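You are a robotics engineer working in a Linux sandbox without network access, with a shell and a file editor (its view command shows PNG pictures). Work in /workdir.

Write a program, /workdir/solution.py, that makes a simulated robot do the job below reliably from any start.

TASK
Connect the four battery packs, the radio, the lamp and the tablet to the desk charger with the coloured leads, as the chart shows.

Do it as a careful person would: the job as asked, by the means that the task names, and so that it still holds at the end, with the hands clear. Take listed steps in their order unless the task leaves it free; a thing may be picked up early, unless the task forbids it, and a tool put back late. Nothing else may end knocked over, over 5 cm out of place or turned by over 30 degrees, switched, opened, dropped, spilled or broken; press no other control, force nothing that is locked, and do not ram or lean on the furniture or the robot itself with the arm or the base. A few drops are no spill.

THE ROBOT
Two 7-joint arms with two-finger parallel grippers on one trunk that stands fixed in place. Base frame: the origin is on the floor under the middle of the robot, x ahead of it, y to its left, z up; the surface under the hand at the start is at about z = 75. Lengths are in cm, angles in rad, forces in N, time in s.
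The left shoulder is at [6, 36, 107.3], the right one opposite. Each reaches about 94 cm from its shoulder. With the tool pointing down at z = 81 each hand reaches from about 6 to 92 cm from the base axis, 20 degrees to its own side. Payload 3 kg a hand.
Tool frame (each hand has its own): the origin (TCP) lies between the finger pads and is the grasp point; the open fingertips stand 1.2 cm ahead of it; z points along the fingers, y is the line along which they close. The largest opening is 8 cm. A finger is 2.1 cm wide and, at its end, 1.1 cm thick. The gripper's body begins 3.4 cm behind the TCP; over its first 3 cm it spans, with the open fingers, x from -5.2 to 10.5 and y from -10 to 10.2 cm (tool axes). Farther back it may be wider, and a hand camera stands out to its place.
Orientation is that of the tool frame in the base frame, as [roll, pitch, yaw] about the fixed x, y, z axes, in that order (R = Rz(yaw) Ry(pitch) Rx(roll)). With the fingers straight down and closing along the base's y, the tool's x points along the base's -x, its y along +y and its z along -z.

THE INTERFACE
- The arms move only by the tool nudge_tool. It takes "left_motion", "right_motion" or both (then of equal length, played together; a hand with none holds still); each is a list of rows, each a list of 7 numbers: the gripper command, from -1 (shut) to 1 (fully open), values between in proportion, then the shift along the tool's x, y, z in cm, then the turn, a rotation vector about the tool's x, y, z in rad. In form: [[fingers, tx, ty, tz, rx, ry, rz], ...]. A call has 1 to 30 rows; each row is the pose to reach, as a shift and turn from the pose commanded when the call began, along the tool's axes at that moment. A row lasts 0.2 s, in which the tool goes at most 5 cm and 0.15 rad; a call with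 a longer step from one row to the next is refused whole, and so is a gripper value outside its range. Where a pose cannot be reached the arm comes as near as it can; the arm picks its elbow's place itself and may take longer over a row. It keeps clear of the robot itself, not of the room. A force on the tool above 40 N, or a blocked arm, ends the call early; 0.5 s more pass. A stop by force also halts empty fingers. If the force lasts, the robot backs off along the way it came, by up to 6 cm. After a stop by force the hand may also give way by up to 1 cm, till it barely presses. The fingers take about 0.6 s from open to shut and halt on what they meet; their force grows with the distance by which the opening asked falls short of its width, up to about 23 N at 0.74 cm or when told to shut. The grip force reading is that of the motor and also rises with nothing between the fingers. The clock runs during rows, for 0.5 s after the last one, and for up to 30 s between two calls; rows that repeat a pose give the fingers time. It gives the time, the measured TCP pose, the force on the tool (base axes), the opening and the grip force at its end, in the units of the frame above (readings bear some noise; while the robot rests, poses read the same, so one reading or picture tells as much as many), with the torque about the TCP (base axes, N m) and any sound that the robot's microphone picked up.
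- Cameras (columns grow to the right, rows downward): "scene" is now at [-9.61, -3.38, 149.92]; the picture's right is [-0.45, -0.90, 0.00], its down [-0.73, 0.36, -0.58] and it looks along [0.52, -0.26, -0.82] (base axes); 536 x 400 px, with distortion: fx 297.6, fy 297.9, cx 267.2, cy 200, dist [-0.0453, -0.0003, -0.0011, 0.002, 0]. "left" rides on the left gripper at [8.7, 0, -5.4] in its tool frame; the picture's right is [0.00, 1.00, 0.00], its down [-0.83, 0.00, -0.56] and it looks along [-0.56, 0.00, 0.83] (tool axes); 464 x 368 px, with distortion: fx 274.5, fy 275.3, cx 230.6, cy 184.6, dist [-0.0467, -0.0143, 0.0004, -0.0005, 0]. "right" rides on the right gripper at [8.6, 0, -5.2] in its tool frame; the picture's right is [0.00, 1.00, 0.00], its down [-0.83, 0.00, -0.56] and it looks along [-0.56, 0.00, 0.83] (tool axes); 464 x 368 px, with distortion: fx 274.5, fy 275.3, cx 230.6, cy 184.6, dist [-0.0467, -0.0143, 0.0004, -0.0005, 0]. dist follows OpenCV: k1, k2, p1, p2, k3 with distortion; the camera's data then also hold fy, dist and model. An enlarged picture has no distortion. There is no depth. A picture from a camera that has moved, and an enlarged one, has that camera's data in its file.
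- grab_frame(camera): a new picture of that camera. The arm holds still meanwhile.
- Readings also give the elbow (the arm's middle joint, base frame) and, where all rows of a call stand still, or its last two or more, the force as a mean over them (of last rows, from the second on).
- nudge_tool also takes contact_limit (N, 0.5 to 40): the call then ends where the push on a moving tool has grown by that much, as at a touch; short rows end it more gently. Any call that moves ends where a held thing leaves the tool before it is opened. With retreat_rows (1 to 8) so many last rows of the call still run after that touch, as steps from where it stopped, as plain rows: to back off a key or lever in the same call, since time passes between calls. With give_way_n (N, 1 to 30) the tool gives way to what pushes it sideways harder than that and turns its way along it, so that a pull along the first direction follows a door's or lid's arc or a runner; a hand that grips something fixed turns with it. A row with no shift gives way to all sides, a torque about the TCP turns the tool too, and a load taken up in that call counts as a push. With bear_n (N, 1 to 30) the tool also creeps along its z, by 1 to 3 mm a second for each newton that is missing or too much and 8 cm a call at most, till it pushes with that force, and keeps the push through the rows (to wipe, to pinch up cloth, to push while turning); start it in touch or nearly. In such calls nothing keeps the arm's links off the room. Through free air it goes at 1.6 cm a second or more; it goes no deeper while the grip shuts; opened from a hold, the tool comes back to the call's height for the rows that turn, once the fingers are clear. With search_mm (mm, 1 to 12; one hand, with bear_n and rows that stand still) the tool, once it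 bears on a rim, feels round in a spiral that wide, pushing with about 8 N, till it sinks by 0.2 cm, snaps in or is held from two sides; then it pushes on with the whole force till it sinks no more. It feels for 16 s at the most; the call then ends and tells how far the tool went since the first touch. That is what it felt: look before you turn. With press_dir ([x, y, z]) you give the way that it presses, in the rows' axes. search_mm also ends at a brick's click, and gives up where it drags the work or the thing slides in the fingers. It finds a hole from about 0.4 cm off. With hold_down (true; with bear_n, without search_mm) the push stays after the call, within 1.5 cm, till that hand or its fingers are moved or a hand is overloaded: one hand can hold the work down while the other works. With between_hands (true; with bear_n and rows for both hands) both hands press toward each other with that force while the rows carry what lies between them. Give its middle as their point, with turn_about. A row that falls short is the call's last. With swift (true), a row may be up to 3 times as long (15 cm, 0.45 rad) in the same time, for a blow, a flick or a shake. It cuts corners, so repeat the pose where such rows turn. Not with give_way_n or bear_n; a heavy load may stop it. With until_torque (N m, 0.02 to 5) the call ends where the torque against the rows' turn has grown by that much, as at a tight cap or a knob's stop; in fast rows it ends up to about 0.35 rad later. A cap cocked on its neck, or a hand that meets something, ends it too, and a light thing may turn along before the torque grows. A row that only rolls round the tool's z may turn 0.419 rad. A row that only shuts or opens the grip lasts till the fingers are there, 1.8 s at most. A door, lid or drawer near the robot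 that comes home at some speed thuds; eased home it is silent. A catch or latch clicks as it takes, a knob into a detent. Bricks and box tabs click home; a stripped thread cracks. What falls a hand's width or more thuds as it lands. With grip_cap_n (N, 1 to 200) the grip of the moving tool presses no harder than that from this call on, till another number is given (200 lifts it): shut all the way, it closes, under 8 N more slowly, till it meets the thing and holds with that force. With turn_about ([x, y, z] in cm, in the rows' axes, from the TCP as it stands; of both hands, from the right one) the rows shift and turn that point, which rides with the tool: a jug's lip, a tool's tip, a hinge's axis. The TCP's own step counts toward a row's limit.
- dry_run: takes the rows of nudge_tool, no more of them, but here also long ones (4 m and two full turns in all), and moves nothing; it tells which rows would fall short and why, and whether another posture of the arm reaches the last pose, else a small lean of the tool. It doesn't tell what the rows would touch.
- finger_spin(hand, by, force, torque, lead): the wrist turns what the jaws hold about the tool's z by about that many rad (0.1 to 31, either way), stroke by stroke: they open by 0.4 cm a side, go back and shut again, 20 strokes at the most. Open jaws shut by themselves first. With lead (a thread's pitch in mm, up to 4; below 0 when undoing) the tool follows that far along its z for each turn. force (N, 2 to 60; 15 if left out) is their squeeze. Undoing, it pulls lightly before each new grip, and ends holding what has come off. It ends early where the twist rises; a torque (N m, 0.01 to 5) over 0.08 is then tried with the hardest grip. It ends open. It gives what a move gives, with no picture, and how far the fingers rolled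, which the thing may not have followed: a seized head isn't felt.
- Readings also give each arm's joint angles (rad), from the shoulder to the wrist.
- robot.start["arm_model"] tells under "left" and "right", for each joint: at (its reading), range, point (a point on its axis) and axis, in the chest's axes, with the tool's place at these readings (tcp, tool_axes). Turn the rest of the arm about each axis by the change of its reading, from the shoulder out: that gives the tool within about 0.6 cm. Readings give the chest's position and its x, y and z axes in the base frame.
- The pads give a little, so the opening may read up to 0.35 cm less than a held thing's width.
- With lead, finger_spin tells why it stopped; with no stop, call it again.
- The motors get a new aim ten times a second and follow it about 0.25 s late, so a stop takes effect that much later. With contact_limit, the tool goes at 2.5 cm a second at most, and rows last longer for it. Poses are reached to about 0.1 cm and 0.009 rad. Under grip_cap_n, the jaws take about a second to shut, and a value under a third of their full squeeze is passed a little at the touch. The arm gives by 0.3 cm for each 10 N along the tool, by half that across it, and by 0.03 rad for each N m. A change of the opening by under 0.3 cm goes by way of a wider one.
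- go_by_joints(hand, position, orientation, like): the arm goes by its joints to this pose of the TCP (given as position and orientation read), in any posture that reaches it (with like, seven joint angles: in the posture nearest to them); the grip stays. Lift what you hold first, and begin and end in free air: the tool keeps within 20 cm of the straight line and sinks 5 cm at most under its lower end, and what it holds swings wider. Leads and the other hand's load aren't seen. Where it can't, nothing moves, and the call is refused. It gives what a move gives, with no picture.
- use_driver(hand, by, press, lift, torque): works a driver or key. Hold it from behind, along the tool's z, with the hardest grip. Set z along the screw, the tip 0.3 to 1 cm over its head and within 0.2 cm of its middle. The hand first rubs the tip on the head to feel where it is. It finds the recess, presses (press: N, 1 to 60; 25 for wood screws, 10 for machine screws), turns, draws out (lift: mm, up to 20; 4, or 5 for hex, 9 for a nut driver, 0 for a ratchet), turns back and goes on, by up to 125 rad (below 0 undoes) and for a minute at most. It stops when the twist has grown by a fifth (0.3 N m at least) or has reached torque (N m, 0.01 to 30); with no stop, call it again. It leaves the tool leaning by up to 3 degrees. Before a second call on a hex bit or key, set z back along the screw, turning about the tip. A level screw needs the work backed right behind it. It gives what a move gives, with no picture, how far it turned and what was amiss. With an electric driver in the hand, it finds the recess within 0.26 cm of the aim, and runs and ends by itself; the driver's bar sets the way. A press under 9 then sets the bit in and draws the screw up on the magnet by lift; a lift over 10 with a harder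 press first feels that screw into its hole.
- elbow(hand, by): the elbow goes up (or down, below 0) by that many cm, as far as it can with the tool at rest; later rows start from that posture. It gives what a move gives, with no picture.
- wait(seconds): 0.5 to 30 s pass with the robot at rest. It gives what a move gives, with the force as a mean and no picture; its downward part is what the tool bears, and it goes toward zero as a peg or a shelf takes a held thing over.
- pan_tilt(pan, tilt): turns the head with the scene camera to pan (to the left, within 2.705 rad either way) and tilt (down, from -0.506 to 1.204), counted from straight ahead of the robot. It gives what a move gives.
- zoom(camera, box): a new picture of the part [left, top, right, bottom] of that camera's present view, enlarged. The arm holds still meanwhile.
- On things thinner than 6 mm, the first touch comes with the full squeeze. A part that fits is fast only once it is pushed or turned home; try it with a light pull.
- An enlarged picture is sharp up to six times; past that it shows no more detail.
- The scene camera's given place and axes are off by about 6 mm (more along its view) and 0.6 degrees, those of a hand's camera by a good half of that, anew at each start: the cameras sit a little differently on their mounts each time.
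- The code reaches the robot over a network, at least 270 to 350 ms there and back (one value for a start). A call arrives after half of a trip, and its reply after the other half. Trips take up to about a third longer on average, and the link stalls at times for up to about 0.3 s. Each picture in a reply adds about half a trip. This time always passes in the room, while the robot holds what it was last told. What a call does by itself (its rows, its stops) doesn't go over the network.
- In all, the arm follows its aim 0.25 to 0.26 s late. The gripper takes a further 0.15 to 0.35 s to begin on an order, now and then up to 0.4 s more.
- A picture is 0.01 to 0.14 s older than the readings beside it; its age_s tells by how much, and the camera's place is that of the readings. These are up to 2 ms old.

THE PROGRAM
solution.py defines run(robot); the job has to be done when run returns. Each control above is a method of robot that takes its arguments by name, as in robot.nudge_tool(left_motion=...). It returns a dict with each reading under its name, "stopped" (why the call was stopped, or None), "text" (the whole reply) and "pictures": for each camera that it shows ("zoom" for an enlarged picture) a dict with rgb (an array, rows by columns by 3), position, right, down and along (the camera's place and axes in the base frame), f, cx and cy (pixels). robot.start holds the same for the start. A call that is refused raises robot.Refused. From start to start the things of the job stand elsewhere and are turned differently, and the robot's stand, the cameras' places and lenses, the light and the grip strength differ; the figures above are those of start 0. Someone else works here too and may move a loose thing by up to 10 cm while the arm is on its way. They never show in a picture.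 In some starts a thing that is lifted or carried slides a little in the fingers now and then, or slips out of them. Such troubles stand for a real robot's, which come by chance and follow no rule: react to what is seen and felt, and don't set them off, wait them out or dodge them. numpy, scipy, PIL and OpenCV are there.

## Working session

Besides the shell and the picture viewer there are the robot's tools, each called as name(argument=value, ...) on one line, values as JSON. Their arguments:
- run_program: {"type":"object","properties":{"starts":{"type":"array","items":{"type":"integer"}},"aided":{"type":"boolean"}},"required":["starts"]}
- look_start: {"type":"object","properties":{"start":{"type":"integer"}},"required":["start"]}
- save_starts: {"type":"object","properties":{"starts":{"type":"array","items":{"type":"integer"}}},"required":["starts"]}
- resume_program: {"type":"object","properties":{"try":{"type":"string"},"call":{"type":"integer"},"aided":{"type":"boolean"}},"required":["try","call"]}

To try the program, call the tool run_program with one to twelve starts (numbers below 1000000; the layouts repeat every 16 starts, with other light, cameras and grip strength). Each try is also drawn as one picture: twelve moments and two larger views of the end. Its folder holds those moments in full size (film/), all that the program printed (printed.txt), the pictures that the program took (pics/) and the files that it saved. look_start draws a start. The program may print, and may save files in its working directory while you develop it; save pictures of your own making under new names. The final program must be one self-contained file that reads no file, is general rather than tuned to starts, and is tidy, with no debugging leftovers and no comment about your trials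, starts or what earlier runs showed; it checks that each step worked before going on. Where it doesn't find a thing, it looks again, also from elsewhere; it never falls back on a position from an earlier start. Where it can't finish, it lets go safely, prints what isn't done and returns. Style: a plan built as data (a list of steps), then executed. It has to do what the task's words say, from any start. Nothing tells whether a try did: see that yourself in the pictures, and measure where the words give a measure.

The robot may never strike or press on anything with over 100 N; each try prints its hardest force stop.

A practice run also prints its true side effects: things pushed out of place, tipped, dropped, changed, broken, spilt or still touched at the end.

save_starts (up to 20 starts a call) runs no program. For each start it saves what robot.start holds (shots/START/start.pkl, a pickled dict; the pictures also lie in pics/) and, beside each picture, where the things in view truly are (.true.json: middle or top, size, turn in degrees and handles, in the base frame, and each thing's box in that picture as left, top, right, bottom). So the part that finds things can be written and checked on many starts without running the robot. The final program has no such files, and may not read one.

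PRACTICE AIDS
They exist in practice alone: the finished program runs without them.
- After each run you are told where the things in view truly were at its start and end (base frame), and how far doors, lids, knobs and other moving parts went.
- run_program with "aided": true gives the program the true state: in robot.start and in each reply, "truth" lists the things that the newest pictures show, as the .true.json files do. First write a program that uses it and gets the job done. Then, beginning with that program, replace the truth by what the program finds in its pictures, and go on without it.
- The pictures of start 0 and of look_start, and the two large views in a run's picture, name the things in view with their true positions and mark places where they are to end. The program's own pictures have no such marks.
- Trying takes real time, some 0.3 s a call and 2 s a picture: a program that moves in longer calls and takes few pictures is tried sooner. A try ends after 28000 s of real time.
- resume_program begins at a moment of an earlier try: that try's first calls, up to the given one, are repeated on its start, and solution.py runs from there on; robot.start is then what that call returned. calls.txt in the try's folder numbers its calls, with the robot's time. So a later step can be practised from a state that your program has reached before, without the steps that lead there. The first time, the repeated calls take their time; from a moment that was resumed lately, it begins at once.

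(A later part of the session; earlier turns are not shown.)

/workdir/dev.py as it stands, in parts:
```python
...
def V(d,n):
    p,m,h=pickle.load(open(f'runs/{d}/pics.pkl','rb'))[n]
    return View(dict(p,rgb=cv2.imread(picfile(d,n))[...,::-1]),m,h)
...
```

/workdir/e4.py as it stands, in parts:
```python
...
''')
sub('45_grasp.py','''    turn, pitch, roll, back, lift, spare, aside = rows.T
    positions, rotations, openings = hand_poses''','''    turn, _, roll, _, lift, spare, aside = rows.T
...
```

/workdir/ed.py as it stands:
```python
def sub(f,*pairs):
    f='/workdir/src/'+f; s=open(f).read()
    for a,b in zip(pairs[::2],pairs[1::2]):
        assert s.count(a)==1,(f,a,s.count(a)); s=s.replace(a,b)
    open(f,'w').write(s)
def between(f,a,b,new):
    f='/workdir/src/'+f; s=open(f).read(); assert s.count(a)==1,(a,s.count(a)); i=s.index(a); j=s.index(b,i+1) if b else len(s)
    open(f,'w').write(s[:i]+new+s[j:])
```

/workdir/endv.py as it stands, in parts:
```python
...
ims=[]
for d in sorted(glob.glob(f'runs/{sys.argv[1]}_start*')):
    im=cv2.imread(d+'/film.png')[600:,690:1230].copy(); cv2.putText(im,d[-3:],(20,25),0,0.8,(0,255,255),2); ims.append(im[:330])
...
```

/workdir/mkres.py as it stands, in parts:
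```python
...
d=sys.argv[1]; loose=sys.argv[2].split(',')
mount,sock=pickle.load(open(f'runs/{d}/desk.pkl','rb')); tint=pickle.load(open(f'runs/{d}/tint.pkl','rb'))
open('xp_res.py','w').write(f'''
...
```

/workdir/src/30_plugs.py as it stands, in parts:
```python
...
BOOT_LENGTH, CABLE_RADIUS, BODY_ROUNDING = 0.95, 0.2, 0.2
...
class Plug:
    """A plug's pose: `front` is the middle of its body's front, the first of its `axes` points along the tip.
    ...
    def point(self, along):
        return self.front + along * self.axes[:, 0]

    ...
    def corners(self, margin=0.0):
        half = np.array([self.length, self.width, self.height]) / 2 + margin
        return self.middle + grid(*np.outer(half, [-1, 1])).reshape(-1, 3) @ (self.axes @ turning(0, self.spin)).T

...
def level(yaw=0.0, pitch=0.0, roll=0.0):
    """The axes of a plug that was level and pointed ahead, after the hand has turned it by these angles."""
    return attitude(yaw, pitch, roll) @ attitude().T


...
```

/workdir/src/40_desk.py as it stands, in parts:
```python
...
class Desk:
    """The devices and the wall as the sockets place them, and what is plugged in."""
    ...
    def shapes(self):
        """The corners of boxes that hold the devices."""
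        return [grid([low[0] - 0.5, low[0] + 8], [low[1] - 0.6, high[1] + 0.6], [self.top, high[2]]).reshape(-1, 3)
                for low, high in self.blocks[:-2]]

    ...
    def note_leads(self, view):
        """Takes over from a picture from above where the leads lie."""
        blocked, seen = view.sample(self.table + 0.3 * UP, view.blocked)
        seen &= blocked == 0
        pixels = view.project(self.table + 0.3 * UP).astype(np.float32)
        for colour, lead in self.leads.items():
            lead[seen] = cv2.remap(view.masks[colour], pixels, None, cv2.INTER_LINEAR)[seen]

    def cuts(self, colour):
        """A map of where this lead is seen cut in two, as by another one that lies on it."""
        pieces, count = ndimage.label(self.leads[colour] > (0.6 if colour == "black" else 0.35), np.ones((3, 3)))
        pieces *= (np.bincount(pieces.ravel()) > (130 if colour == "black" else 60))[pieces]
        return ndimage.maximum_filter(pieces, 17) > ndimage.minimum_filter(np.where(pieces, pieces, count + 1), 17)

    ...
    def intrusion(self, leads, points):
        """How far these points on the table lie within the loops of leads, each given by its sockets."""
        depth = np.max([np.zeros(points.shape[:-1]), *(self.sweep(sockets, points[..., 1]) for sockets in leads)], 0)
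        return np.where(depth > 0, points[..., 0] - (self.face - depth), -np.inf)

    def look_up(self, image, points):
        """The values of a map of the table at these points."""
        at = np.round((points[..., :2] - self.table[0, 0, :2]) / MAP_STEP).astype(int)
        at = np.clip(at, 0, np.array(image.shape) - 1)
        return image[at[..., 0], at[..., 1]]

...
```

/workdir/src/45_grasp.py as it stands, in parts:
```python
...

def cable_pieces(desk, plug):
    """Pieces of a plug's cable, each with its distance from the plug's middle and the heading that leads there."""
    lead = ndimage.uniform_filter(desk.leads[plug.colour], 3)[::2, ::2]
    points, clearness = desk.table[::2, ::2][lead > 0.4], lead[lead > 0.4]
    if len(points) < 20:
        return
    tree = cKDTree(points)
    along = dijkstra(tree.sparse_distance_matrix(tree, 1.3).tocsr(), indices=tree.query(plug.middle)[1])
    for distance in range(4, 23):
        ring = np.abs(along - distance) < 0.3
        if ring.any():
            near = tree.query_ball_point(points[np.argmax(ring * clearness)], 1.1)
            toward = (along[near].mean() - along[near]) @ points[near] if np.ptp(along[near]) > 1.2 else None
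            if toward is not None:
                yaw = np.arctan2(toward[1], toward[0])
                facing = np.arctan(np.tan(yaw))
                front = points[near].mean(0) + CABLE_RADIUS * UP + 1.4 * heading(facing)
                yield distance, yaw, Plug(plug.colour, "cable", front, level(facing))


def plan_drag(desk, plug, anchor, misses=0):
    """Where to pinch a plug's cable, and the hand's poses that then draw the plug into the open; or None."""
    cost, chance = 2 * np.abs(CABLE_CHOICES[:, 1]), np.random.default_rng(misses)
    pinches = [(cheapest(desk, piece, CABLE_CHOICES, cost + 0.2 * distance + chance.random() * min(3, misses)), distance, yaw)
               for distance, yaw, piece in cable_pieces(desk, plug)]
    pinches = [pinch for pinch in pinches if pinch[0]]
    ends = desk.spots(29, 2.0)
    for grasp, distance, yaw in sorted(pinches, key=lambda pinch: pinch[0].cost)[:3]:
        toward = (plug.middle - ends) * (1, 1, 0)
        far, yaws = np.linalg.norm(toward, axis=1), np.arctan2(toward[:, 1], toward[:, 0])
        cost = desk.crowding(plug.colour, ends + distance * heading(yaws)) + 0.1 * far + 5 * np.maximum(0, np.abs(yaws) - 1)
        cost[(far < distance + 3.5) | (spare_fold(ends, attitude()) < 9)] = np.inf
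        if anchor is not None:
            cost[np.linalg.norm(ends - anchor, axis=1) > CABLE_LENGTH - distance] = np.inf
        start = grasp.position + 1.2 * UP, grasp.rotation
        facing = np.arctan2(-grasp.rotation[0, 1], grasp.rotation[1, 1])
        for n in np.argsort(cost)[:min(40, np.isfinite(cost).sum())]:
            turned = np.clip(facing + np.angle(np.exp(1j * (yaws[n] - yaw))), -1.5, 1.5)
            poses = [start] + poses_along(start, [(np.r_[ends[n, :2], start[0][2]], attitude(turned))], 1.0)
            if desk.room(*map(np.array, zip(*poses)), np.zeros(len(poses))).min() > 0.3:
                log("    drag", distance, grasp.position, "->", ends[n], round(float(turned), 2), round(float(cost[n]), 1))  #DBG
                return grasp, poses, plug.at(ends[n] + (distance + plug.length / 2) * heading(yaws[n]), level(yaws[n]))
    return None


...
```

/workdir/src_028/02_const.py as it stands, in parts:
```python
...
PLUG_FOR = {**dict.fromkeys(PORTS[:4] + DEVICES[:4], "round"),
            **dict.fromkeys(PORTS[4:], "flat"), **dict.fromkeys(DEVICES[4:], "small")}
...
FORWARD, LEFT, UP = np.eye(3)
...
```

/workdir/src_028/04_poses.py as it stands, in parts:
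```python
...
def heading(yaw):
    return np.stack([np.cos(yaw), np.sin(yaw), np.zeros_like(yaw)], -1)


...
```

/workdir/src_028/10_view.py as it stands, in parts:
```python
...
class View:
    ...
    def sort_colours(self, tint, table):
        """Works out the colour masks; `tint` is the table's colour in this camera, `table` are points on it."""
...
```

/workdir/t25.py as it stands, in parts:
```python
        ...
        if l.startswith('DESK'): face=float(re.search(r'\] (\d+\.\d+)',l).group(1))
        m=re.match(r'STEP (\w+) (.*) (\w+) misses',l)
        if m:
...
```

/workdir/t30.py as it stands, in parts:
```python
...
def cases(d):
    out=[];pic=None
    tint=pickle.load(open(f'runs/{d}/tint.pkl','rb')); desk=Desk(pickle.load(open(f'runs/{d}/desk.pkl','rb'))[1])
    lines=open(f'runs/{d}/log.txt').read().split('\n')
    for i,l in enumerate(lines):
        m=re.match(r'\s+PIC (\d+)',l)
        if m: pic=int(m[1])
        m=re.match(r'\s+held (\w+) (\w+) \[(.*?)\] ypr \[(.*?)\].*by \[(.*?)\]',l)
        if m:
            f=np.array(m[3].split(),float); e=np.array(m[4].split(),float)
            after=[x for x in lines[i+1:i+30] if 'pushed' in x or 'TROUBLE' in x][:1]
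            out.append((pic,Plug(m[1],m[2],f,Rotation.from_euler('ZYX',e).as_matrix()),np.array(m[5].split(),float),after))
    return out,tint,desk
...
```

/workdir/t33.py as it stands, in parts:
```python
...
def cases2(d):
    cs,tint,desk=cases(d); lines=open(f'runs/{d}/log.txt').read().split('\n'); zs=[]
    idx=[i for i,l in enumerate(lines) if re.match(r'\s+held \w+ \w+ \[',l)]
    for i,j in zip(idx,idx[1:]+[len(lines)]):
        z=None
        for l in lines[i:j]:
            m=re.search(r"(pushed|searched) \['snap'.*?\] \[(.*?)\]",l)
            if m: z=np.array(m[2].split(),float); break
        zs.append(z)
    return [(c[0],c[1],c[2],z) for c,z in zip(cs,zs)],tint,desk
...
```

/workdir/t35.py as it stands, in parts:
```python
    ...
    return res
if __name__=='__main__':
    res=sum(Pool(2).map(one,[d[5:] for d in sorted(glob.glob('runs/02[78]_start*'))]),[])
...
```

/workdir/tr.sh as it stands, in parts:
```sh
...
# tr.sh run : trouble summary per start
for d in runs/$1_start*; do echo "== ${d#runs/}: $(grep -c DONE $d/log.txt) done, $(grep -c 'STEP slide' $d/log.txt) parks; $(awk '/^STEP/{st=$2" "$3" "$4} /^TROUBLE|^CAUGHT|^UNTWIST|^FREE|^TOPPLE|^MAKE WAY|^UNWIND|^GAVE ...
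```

View /workdir/m.png

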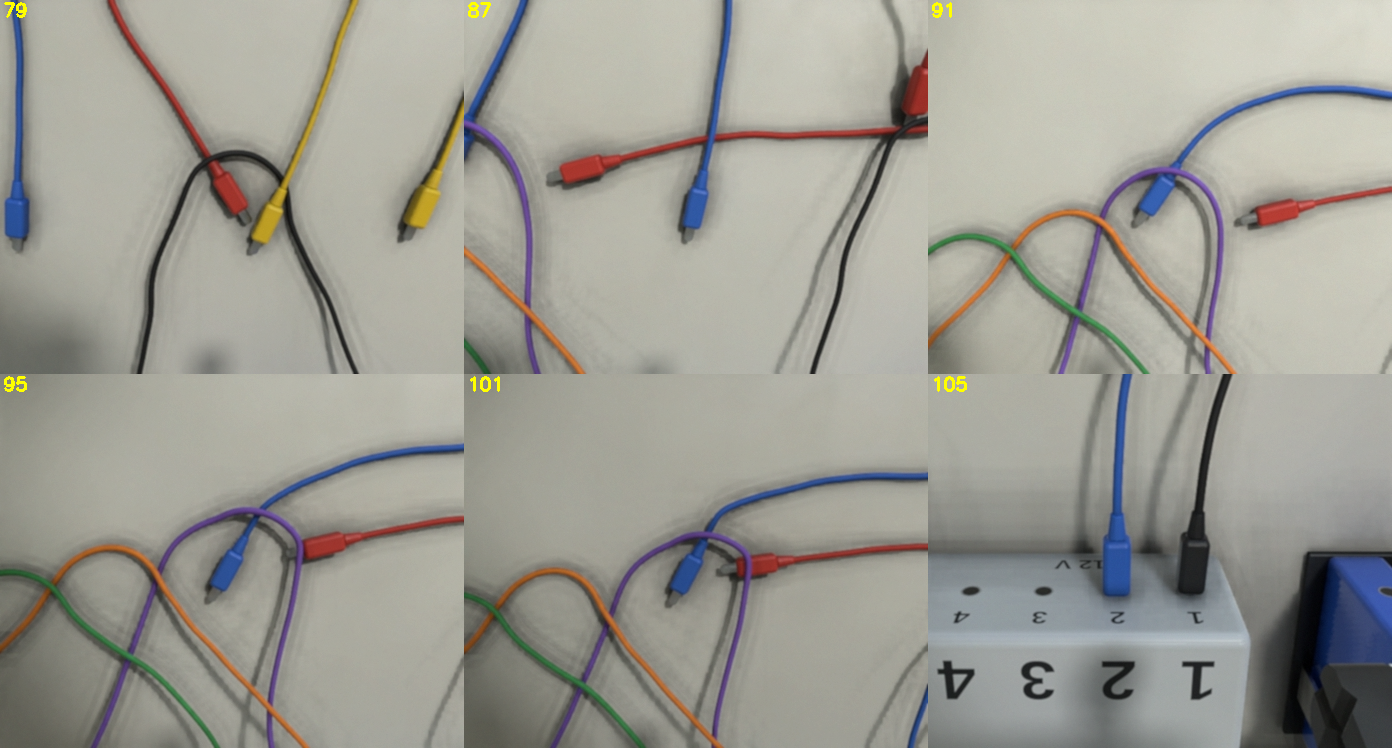

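```bash
cd /workdir && python - <<'E'
from ed import *
between('45_grasp.py','def cable_pieces(desk, plug):','def plan_drag(','''def trace_cable(desk, plug):
    """Points on a plug's lead, how clearly each is seen, and how far along the lead it is from the plug's middle."""
    lead = ndimage.uniform_filter(desk.leads[plug.colour], 3)[::2, ::2]
    points = np.r_[[plug.middle * (1, 1, 0) + desk.top * UP], desk.table[::2, ::2][lead > 0.4]]
    tree = cKDTree(points)
    return points, np.r_[0, lead[lead > 0.4]], dijkstra(tree.sparse_distance_matrix(tree, 1.3).tocsr(), indices=0)


def threaded(desk, plug, colours):
    """How far from a plug its cable comes out from under the leads of these colours; 0 if it isn't under them."""
    points, _, along = trace_cable(desk, plug)
    over = desk.cuts(plug.colour) & (sum(desk.leads[colour] for colour in colours) > 0.6)
    under = along[desk.look_up(ndimage.uniform_filter(over * 121.0, 11), points) > 6]
    return under[under < 13].max(initial=0)


def cable_pieces(desk, plug, beyond):
    """Pieces of a plug's cable, each with its distance from the plug's middle and the heading that leads there."""
    points, clearness, along = trace_cable(desk, plug)
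    for distance in range(max(4, int(beyond + 2.5)), 23):
        ring = np.abs(along - distance) < 0.3
        if ring.any():
            near = np.linalg.norm(points - points[np.argmax(ring * clearness)], axis=1) < 1.1
            if np.ptp(along[near]) > 1.2:
                toward = (along[near].mean() - along[near]) @ points[near]
                yaw = np.arctan2(toward[1], toward[0])
                facing = np.arctan(np.tan(yaw))
                front = points[near].mean(0) + CABLE_RADIUS * UP + 1.4 * heading(facing)
                yield distance, yaw, Plug(plug.colour, "cable", front, level(facing))


''')
E
cat > t37.py <<'E'
from dev import *
from multiprocessing import Pool
log=lambda *a:None
CH={'red': ('port 4', 'pack 3'), 'orange': ('port A', 'lamp'), 'yellow': ('port 3', 'pack 4'), 'green': ('port C', 'tablet'), 'blue': ('port 2', 'pack 1'), 'purple': ('port B', 'radio'), 'black': ('port 1', 'pack 2')}
def steps(d):
    lines=open(f'runs/{d}/log.txt').read().split('\n'); done=set(); out=[]
    for i,l in enumerate(lines):
        if l.startswith('DONE'): done.add(l[5:])
        m=re.match(r'STEP (\w+) (.*) (\w+) misses',l)
        if m:
            j=next((k for k in range(i+1,len(lines)) if lines[k].startswith('STEP')),len(lines)); pic=None; plug=None
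            for x in lines[i:j]:
                if x.strip().startswith('grasp'):
                    g=re.match(r'\s+grasp (\w+) (\w+) \[(.*?)\] ypr \[(.*?)\]',x); plug=Plug(g[1],g[2],np.array(g[3].split(),float),Rotation.from_euler('ZYX',np.array(g[4].split(),float)).as_matrix()); break
                p=re.match(r'\s+PIC (\d+)',x)
                if p: pic=int(p[1])
            ev=[re.sub('TROUBLE |the ','',x)[:14] for x in lines[i:j] if re.match('TROUBLE|CAUGHT|FREE|DONE',x)]
            if plug and pic is not None: out.append((m[1],m[2],pic,plug,[c for c,s in CH.items() if set(s)<=done],set(done),ev))
    return out
def prep(d,pic,done,desk,tint):
    v=V(d,pic); v.hidden=v.hidden[:4]+desk.shapes()+[Plug('x',PLUG_FOR[s],desk.sockets[s],np.eye(3)).corners(0.2) for s in done]
    v.sort_colours(tint,desk.table[::5,::5])
    for l in desk.leads.values(): l[:]=0
    desk.note_leads(v); return v
def one(d):
    tint=pickle.load(open(f'runs/{d}/tint.pkl','rb')); desk=Desk(pickle.load(open(f'runs/{d}/desk.pkl','rb'))[1]); res=[]; n=0
    for act,sock,pic,plug,con,done,ev in steps(d):
        if not con: continue
        prep(d,pic,done,desk,tint); t=threaded(desk,plug,con); n+=1
        dep=desk.intrusion([CH[c] for c in con],np.array([plug.point(a) for a in (0.5,-4,-8)])).max()
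        if t or any(e[:4] in('CAUG','FREE','lead') for e in ev): res.append(f"{d[:3]}_{d[9:]}:{pic} {act[:3]} {sock} {plug.colour} thr {t:.1f} dep {dep:.1f} {','.join(e[:5] for e in ev)}")
    return res,n
if __name__=='__main__':
    r=Pool(2).map(one,[d[5:] for d in sorted(glob.glob(f'runs/{sys.argv[1]}_start*'))])
    print('\n'.join(sum((x[0] for x in r),[]))); print(sum(x[1] for x in r))
E
python t37.py 031
```

```text
031_150:41 del pack 3 red thr 1.4 dep 6.1 plug 
031_151:42 del pack 4 yellow thr 10.6 dep -0.5 DONE 
031_157:54 sli pack 4 yellow thr 0.0 dep 7.6 FREE
031_157:68 del pack 3 red thr 1.9 dep 3.9 plug 
031_172:41 del pack 3 red thr 2.3 dep 2.6 finge
031_172:44 del pack 3 red thr 7.4 dep 5.8 DONE 
031_172:83 del tablet green thr 0.0 dep 1.0 CAUGH,CAUGH,lead 
031_175:49 del pack 4 yellow thr 2.3 dep 1.9 FREE,CAUGH,FREE,CAUGH,lead 
031_175:51 del pack 4 yellow thr 2.1 dep 2.8 FREE,CAUGH,FREE,CAUGH,lead 
031_175:53 del pack 4 yellow thr 2.3 dep 3.5 FREE,DONE 
031_175:89 del tablet green thr 7.4 dep 3.2 CAUGH,CAUGH,lead 
031_175:91 del tablet green thr 11.7 dep 4.2 DONE 
031_184:65 del port 1 black thr 0.0 dep 1.2 FREE,plug 
031_184:71 del port 1 black thr 0.0 dep 9.0 FREE,DONE 
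031_184:79 del pack 2 black thr 12.9 dep -0.0 DONE 
031_189:79 sli pack 3 red thr 2.9 dep 3.6 FREE,lead 
031_189:81 sli pack 3 red thr 2.9 dep 3.8 FREE,lead 
031_189:83 sli pack 3 red thr 2.8 dep 3.5 FREE
031_189:85 sli pack 4 yellow thr 0.0 dep 5.6 FREE
031_189:91 del pack 1 blue thr 2.4 dep 3.4 finge
031_189:93 del pack 1 blue thr 5.1 dep 5.9 CAUGH,CAUGH,lead 
031_189:95 del pack 1 blue thr 4.5 dep 5.5 CAUGH,CAUGH,lead 
031_189:97 del pack 1 blue thr 3.5 dep 4.7 CAUGH,CAUGH,lead 
031_189:99 del pack 1 blue thr 3.1 dep 3.9 CAUGH,CAUGH,lead 
031_189:101 del pack 1 blue thr 3.2 dep 3.5 CAUGH,CAUGH,lead 
031_189:136 del port 4 red thr 0.0 dep 5.8 FREE,DONE 
031_190:51 del pack 2 black thr 2.8 dep 3.7 CAUGH,CAUGH,lead 
031_190:53 del pack 2 black thr 3.2 dep 3.7 DONE 
031_190:57 sli port 2 blue thr 0.0 dep 4.9 FREE
031_191:73 sli port C green thr 0.0 dep 2.9 FREE
031_191:79 sli tablet green thr 0.0 dep 3.7 FREE
031_191:81 del port B purple thr 11.7 dep 0.4 DONE 
031_191:85 del port C green thr 13.0 dep 0.7 DONE 
031_193:65 del pack 3 red thr 1.2 dep 3.4 somet
031_193:80 sli tablet green thr 0.0 dep 1.2 FREE,lead 
031_193:82 sli tablet green thr 0.0 dep -4.8 lead 
031_193:84 sli tablet green thr 1.9 dep -6.6 lead 
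031_193:90 sli tablet green thr 1.8 dep -6.5 lead 
031_193:92 sli tablet green thr 2.0 dep -inf lead 
031_193:94 sli tablet green thr 2.1 dep -inf lead 
031_193:107 sli port A orange thr 12.9 dep 7.2 
031_193:113 sli port A orange thr 5.9 dep 2.3 lead 
031_193:115 sli port A orange thr 4.2 dep -inf lead 
031_193:117 sli port A orange thr 4.6 dep -inf 
031_193:123 del radio purple thr 3.1 dep -inf DONE 
031_193:132 del tablet green thr 12.7 dep -inf DONE 
196
```

```bash
cd /workdir && ls && wc -l src/*.py && cat src/45_grasp.py
```

```text
build.py
caught.sh
dev.py
e1.py
e2.py
e3.py
e4.py
e5.py
ed.py
endv.py
ev.sh
exp
kin.py
lg.sh
lib0.py
log.txt
lq.sh
m.png
m1.png
mkres.py
mont.py
mos.py
mv.sh
names.py
ov.py
pics
runs
sh.py
shots
sock.py
solution.py
src
src_023
src_025
src_027
src_028
src_old
src_v1
st.py
start0
t1.py
t10.py
t11.py
t12.py
t13.py
t14.py
t15.py
t16.py
t17.py
t18.py
t19.py
t2.py
t20.py
t21.py
t22.py
t23.py
t24.py
t25.py
t26.py
t27.py
t28.py
t29.py
t3.py
t30.py
t31.py
t32.py
t33.py
t34.py
t35.py
t36.py
t37.py
t4.py
t5.py
t6.py
t7.py
t8.py
t9.py
tr.sh
tri.py
view
xp1.py
xp2.py
xp3.py
xp4.py
xp5.py
xp_base.py
xp_res.py
    36 src/00_head.py
    14 src/02_const.py
    51 src/04_poses.py
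    90 src/05_arm.py
   109 src/06_hand.py
    93 src/10_view.py
    22 src/15_colours.py
    47 src/20_sockets.py
   128 src/25_survey.py
   192 src/30_plugs.py
   188 src/40_desk.py
   192 src/45_grasp.py
   584 src/50_job.py
   108 src/60_plan.py
  1854 total
# ---------------------------------------------------------------- grasps

Grasp = namedtuple("Grasp", "position rotation opening cost")

WEAK_PATCH, FIRM_PATCH, REGRASP_COST, HOPELESS, OVER_CABLES, OVER_TABLE = 0.25, 0.42, 2.5, 9.0, 0.45, 0.1

# spare opening and the hand's shift to the left; the wide ones sweep a plug away from the wall as they shut
JAWS = ((0.55, 0), (1.2, 0), (1.2, 0.3), (1.2, -0.3), (2.0, 0.6), (2.0, -0.6), (3.4, 1.3), (4.8, 2.0), (6.2, 2.7))


def choices(turns, pitches, rolls, backs, lifts):
    """Rows of: turn against the plug, pitch, roll, TCP behind the plug's front, fingertips' lift, and JAWS."""
    return np.array([(*hold, *jaws) for *hold, jaws in itertools.product(turns, pitches, rolls, backs, lifts, JAWS)])


PLUG_CHOICES = choices(np.linspace(-0.6, 0.6, 9), (-0.3, 0, 0.2, 0.35, 0.48, 0.55),
                       (0, 0.08, -0.08, 0.15, -0.15, 0.28, -0.28), (1.0, 1.85, 2.05, 2.3), (0, OVER_CABLES))
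CABLE_CHOICES = choices(np.linspace(-0.8, 0.8, 9), (-0.25, 0, 0.15, 0.3), (0,), (1.4,), (0,))


def tip_depth(pitch):
    """How far the fingertips' lowest corner is below the TCP."""
    return PAD_HALF_WIDTH * np.abs(np.sin(pitch)) + PAD_REACH * np.cos(pitch)


def patch(held):
    """The area in which each pad touches the held plug."""
    steps = (np.arange(20) + 0.5) / 20
    side = held.front + grid(-steps * held.length, 0, (steps - 0.5) * held.height) @ held.axes.T
    return np.mean((np.abs(side[..., 0]) < PAD_HALF_WIDTH) & (np.abs(side[..., 2]) < PAD_REACH)) * held.length * held.height


def clutter(desk, plug):
    """Maps of what is in the fingers' way: cables low enough to pass over, and what stands higher."""
    low, high = np.zeros((2, *desk.table.shape[:2]), np.float32)
    part = desk.around(plug.middle, 10)
    along, aside, _ = np.moveaxis((desk.table[part] - plug.front) @ level(plug.yaw), -1, 0)
    fringe = (np.abs(aside) < plug.width / 2 + 0.3) & (along < 1.2) & (along > -4.2)
    body = (np.abs(aside) < plug.width / 2 - 0.15) & (along < -0.15) & (along > 0.15 - plug.length)
    for colour, lead in desk.leads.items():
        itself = fringe if colour == plug.colour else fringe & ~body & (colour == "black")
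        lead = np.clip(2 * lead[part] - 0.5, 0, 1) * ~itself
        low[part] = np.maximum(low[part], lead)
        high[part] = np.maximum(high[part], ndimage.grey_dilation(np.maximum(ndimage.grey_opening(lead, 7), lead * body), 3))
    for other in desk.lying.values():
        if np.linalg.norm(other.middle - plug.middle) > 1:
            high[part] = np.maximum(high[part], np.linalg.norm((desk.table[part] - other.point(other.tip / 2))[..., :2], axis=-1) < 0.6)
    for seated in desk.plugged.values():
        offset = desk.table[part] - seated.front
        high[part] = np.maximum(high[part], 4 * ((np.abs(offset[..., 1]) < 0.6) & (offset[..., 0] > -8)))
    return low, high


def hand_poses(desk, plug, rows):
    """The hand's positions, rotations and openings for these choices."""
    turn, pitch, roll, back, lift, spare, aside = rows.T
    yaw, grip = plug.yaw + turn, plug.point(-1.4)
    openings = plug.width + spare + 2.0 * np.abs(np.sin(turn)) + plug.height * np.abs(np.sin(roll - plug.roll)) / 2
    lowest = desk.top + OVER_TABLE + lift + tip_depth(pitch) + (openings / 2 + FINGER_THICKNESS) * np.abs(np.sin(roll))
    heights = np.maximum(lowest, grip[2] - plug.height / 2 + tip_depth(pitch) - 0.2)
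    sideways = aside + (heights - grip[2]) * np.tan(roll)
    positions = grip - (back - 1.4)[:, None] * heading(yaw) + sideways[:, None] * heading(yaw + np.pi / 2)
    positions[:, 2] = heights
    return positions, attitude(yaw, pitch, roll), openings


def cheapest(desk, plug, rows, cost):
    """The best of the choices that leave the hand room, once what is in the fingers' way is counted; or None."""
    turn, _, roll, _, lift, spare, aside = rows.T
    positions, rotations, openings = hand_poses(desk, plug, rows)
    tilt, fold = np.clip(plug.roll, -0.3, 0.3) * plug.tilted, spare_fold(positions, rotations)
    raised = lift + (plug.width + 1.5 + 2 * np.maximum(0, aside * np.sign(roll))) * np.abs(roll) - 5 * np.maximum(0, tilt * roll)
    possible = (openings <= 8) & (np.abs(plug.yaw + turn) < 2.2) & (raised <= max(0, plug.height - 0.4)) & (fold > 0)
    cramped = np.maximum(0, 9 - fold) ** 2 * (0.1 if plug.kind == "cable" else 0.025)
    cost = np.where(possible, cost + 1.5 * np.abs(turn) + 4 * turn ** 2 + 6 * np.abs(roll - tilt) + lift + cramped
                    + 0.3 * np.abs(spare - 1.2) + 0.4 * (spare < 1) + 0.3 * np.abs(aside), np.inf)
    low, high = clutter(desk, plug)
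    x, y = grid(np.linspace(-1, 1, 9) * PAD_HALF_WIDTH, np.linspace(-1, 1, 25), 0).reshape(-1, 3).T[:2]
    best, order = None, np.argsort(cost)
    for some in np.split(order, np.arange(250, len(order), 250)):
        bound = best.cost if best else HOPELESS
        if cost[some[0]] > bound:
            break
        hull = hull_points(positions[some], rotations[some]).min(1)
        keep = (hull[:, 2] > desk.top + 0.4) & (hull[:, 1] > desk.wall + 0.45) & (spare_reach(positions[some], rotations[some]) > 0)
        some, close = some[keep], hull[keep, 2] < desk.top + 1.3
        span = openings[some, None] / 2 + FINGER_THICKNESS + 0.15
        tips = np.stack(np.broadcast_arrays(x, y * span, PAD_REACH), -1) @ rotations[some].transpose(0, 2, 1) + positions[some, None]
        above = tips[..., 2] - desk.top
        in_the_way = desk.look_up(low, tips) * np.where(above < OVER_CABLES + 0.05, 1, 0.1) + 2 * desk.look_up(high, tips) * (above < 1.5)
        total = cost[some] + 0.4 * close + 16 * span[:, 0] * in_the_way.mean(1)
        some, total = some[total < bound], total[total < bound]
        if len(some):
            total[desk.room(positions[some], rotations[some], openings[some]) < 0.3] = np.inf
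            if np.isfinite(total.min()):
                n = some[total.argmin()]
                best = Grasp(positions[n], rotations[n], openings[n], total.min())
                chosen = rows[n]  #DBG
    log("    grasp", plug, (chosen.round(2).tolist(), round(float(best.cost), 2)) if best else None)  #DBG
    return best


@functools.cache
def hold_costs(desk, kind, socket, tilted, slope):
    """For each of PLUG_CHOICES, how badly the plug would then sit in the fingers for this socket, if there is one."""
    plug = Plug(None, kind, np.zeros(3), level(0, slope))
    _, pitch, roll, back, lift, _, _ = PLUG_CHOICES.T
    holds, which = np.unique(np.c_[pitch, back, lift + np.abs(roll) * (0.5 if tilted else plug.width + 1.5) / 2], axis=0, return_inverse=True)
    extra = []
    for tilt, behind, above in holds:
        position = plug.point(-1.4) + (1.4 - behind, 0, tip_depth(tilt) + OVER_TABLE + above - plug.height / 2)
        held = plug.seen_from(position, attitude(0, tilt))
        area = patch(held)
        lean = None if area < FIRM_PATCH + 0.05 else desk.way_in(held, socket) if socket else 0
        extra.append(np.inf if area < WEAK_PATCH else REGRASP_COST if lean is None else 0.15 * lean)
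    unusual = 0.8 * np.abs(pitch - slope - (0.35 if socket else 0.2)) + 0.8 * (pitch < 0) + 0.5 * np.abs(back - 1.85)
    return np.array(extra)[which.ravel()] + unusual


def plan_grasp(desk, plug, socket, misses=0, most_pitch=np.inf):
    """The best way to take a plug for this socket, or None; after a miss the choice is varied."""
    cost = hold_costs(desk, plug.kind, socket, plug.tilted, int(plug.pitch / 0.15) * 0.15)
    cost = np.where(PLUG_CHOICES[:, 1] <= most_pitch, cost, np.inf)
    chance = np.random.default_rng(misses)
    for column in PLUG_CHOICES.T if misses else ():
        values, which = np.unique(column, return_inverse=True)
        cost += 0.5 * chance.random(len(values))[which]
    return cheapest(desk, plug, PLUG_CHOICES, cost)


def trace_cable(desk, plug):
    """Points on a plug's lead, how clearly each is seen, and how far along the lead it is from the plug's middle."""
    lead = ndimage.uniform_filter(desk.leads[plug.colour], 3)[::2, ::2]
    points = np.r_[[plug.middle * (1, 1, 0) + desk.top * UP], desk.table[::2, ::2][lead > 0.4]]
    tree = cKDTree(points)
    return points, np.r_[0, lead[lead > 0.4]], dijkstra(tree.sparse_distance_matrix(tree, 1.3).tocsr(), indices=0)


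def threaded(desk, plug, colours):
    """How far from a plug its cable comes out from under the leads of these colours; 0 if it isn't under them."""
    points, _, along = trace_cable(desk, plug)
    over = desk.cuts(plug.colour) & (sum(desk.leads[colour] for colour in colours) > 0.6)
    under = along[desk.look_up(ndimage.uniform_filter(over * 121.0, 11), points) > 6]
    return under[under < 13].max(initial=0)


def cable_pieces(desk, plug, beyond):
    """Pieces of a plug's cable, each with its distance from the plug's middle and the heading that leads there."""
    points, clearness, along = trace_cable(desk, plug)
    for distance in range(max(4, int(beyond + 2.5)), 23):
        ring = np.abs(along - distance) < 0.3
        if ring.any():
            near = np.linalg.norm(points - points[np.argmax(ring * clearness)], axis=1) < 1.1
            if np.ptp(along[near]) > 1.2:
                toward = (along[near].mean() - along[near]) @ points[near]
                yaw = np.arctan2(toward[1], toward[0])
                facing = np.arctan(np.tan(yaw))
                front = points[near].mean(0) + CABLE_RADIUS * UP + 1.4 * heading(facing)
                yield distance, yaw, Plug(plug.colour, "cable", front, level(facing))


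def plan_drag(desk, plug, anchor, misses=0):
    """Where to pinch a plug's cable, and the hand's poses that then draw the plug into the open; or None."""
    cost, chance = 2 * np.abs(CABLE_CHOICES[:, 1]), np.random.default_rng(misses)
    pinches = [(cheapest(desk, piece, CABLE_CHOICES, cost + 0.2 * distance + chance.random() * min(3, misses)), distance, yaw)
               for distance, yaw, piece in cable_pieces(desk, plug)]
    pinches = [pinch for pinch in pinches if pinch[0]]
    ends = desk.spots(29, 2.0)
    for grasp, distance, yaw in sorted(pinches, key=lambda pinch: pinch[0].cost)[:3]:
        toward = (plug.middle - ends) * (1, 1, 0)
        far, yaws = np.linalg.norm(toward, axis=1), np.arctan2(toward[:, 1], toward[:, 0])
        cost = desk.crowding(plug.colour, ends + distance * heading(yaws)) + 0.1 * far + 5 * np.maximum(0, np.abs(yaws) - 1)
        cost[(far < distance + 3.5) | (spare_fold(ends, attitude()) < 9)] = np.inf
        if anchor is not None:
            cost[np.linalg.norm(ends - anchor, axis=1) > CABLE_LENGTH - distance] = np.inf
        start = grasp.position + 1.2 * UP, grasp.rotation
        facing = np.arctan2(-grasp.rotation[0, 1], grasp.rotation[1, 1])
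        for n in np.argsort(cost)[:min(40, np.isfinite(cost).sum())]:
            turned = np.clip(facing + np.angle(np.exp(1j * (yaws[n] - yaw))), -1.5, 1.5)
            poses = [start] + poses_along(start, [(np.r_[ends[n, :2], start[0][2]], attitude(turned))], 1.0)
            if desk.room(*map(np.array, zip(*poses)), np.zeros(len(poses))).min() > 0.3:
                log("    drag", distance, grasp.position, "->", ends[n], round(float(turned), 2), round(float(cost[n]), 1))  #DBG
                return grasp, poses, plug.at(ends[n] + (distance + plug.length / 2) * heading(yaws[n]), level(yaws[n]))
    return None


def left_lying(plug, anchor):
    """Roughly how a plug will lie once the other end of its lead is at `anchor`."""
    apart = plug.middle[1] - anchor[1]
    share = np.clip((abs(apart) - 10) / 22, 0, 1)
    yaw = (1 - share) * plug.yaw + share * np.copysign(1.35, apart)
    return plug.at(plug.middle + heading(yaw) * plug.length / 2, level(yaw))
```

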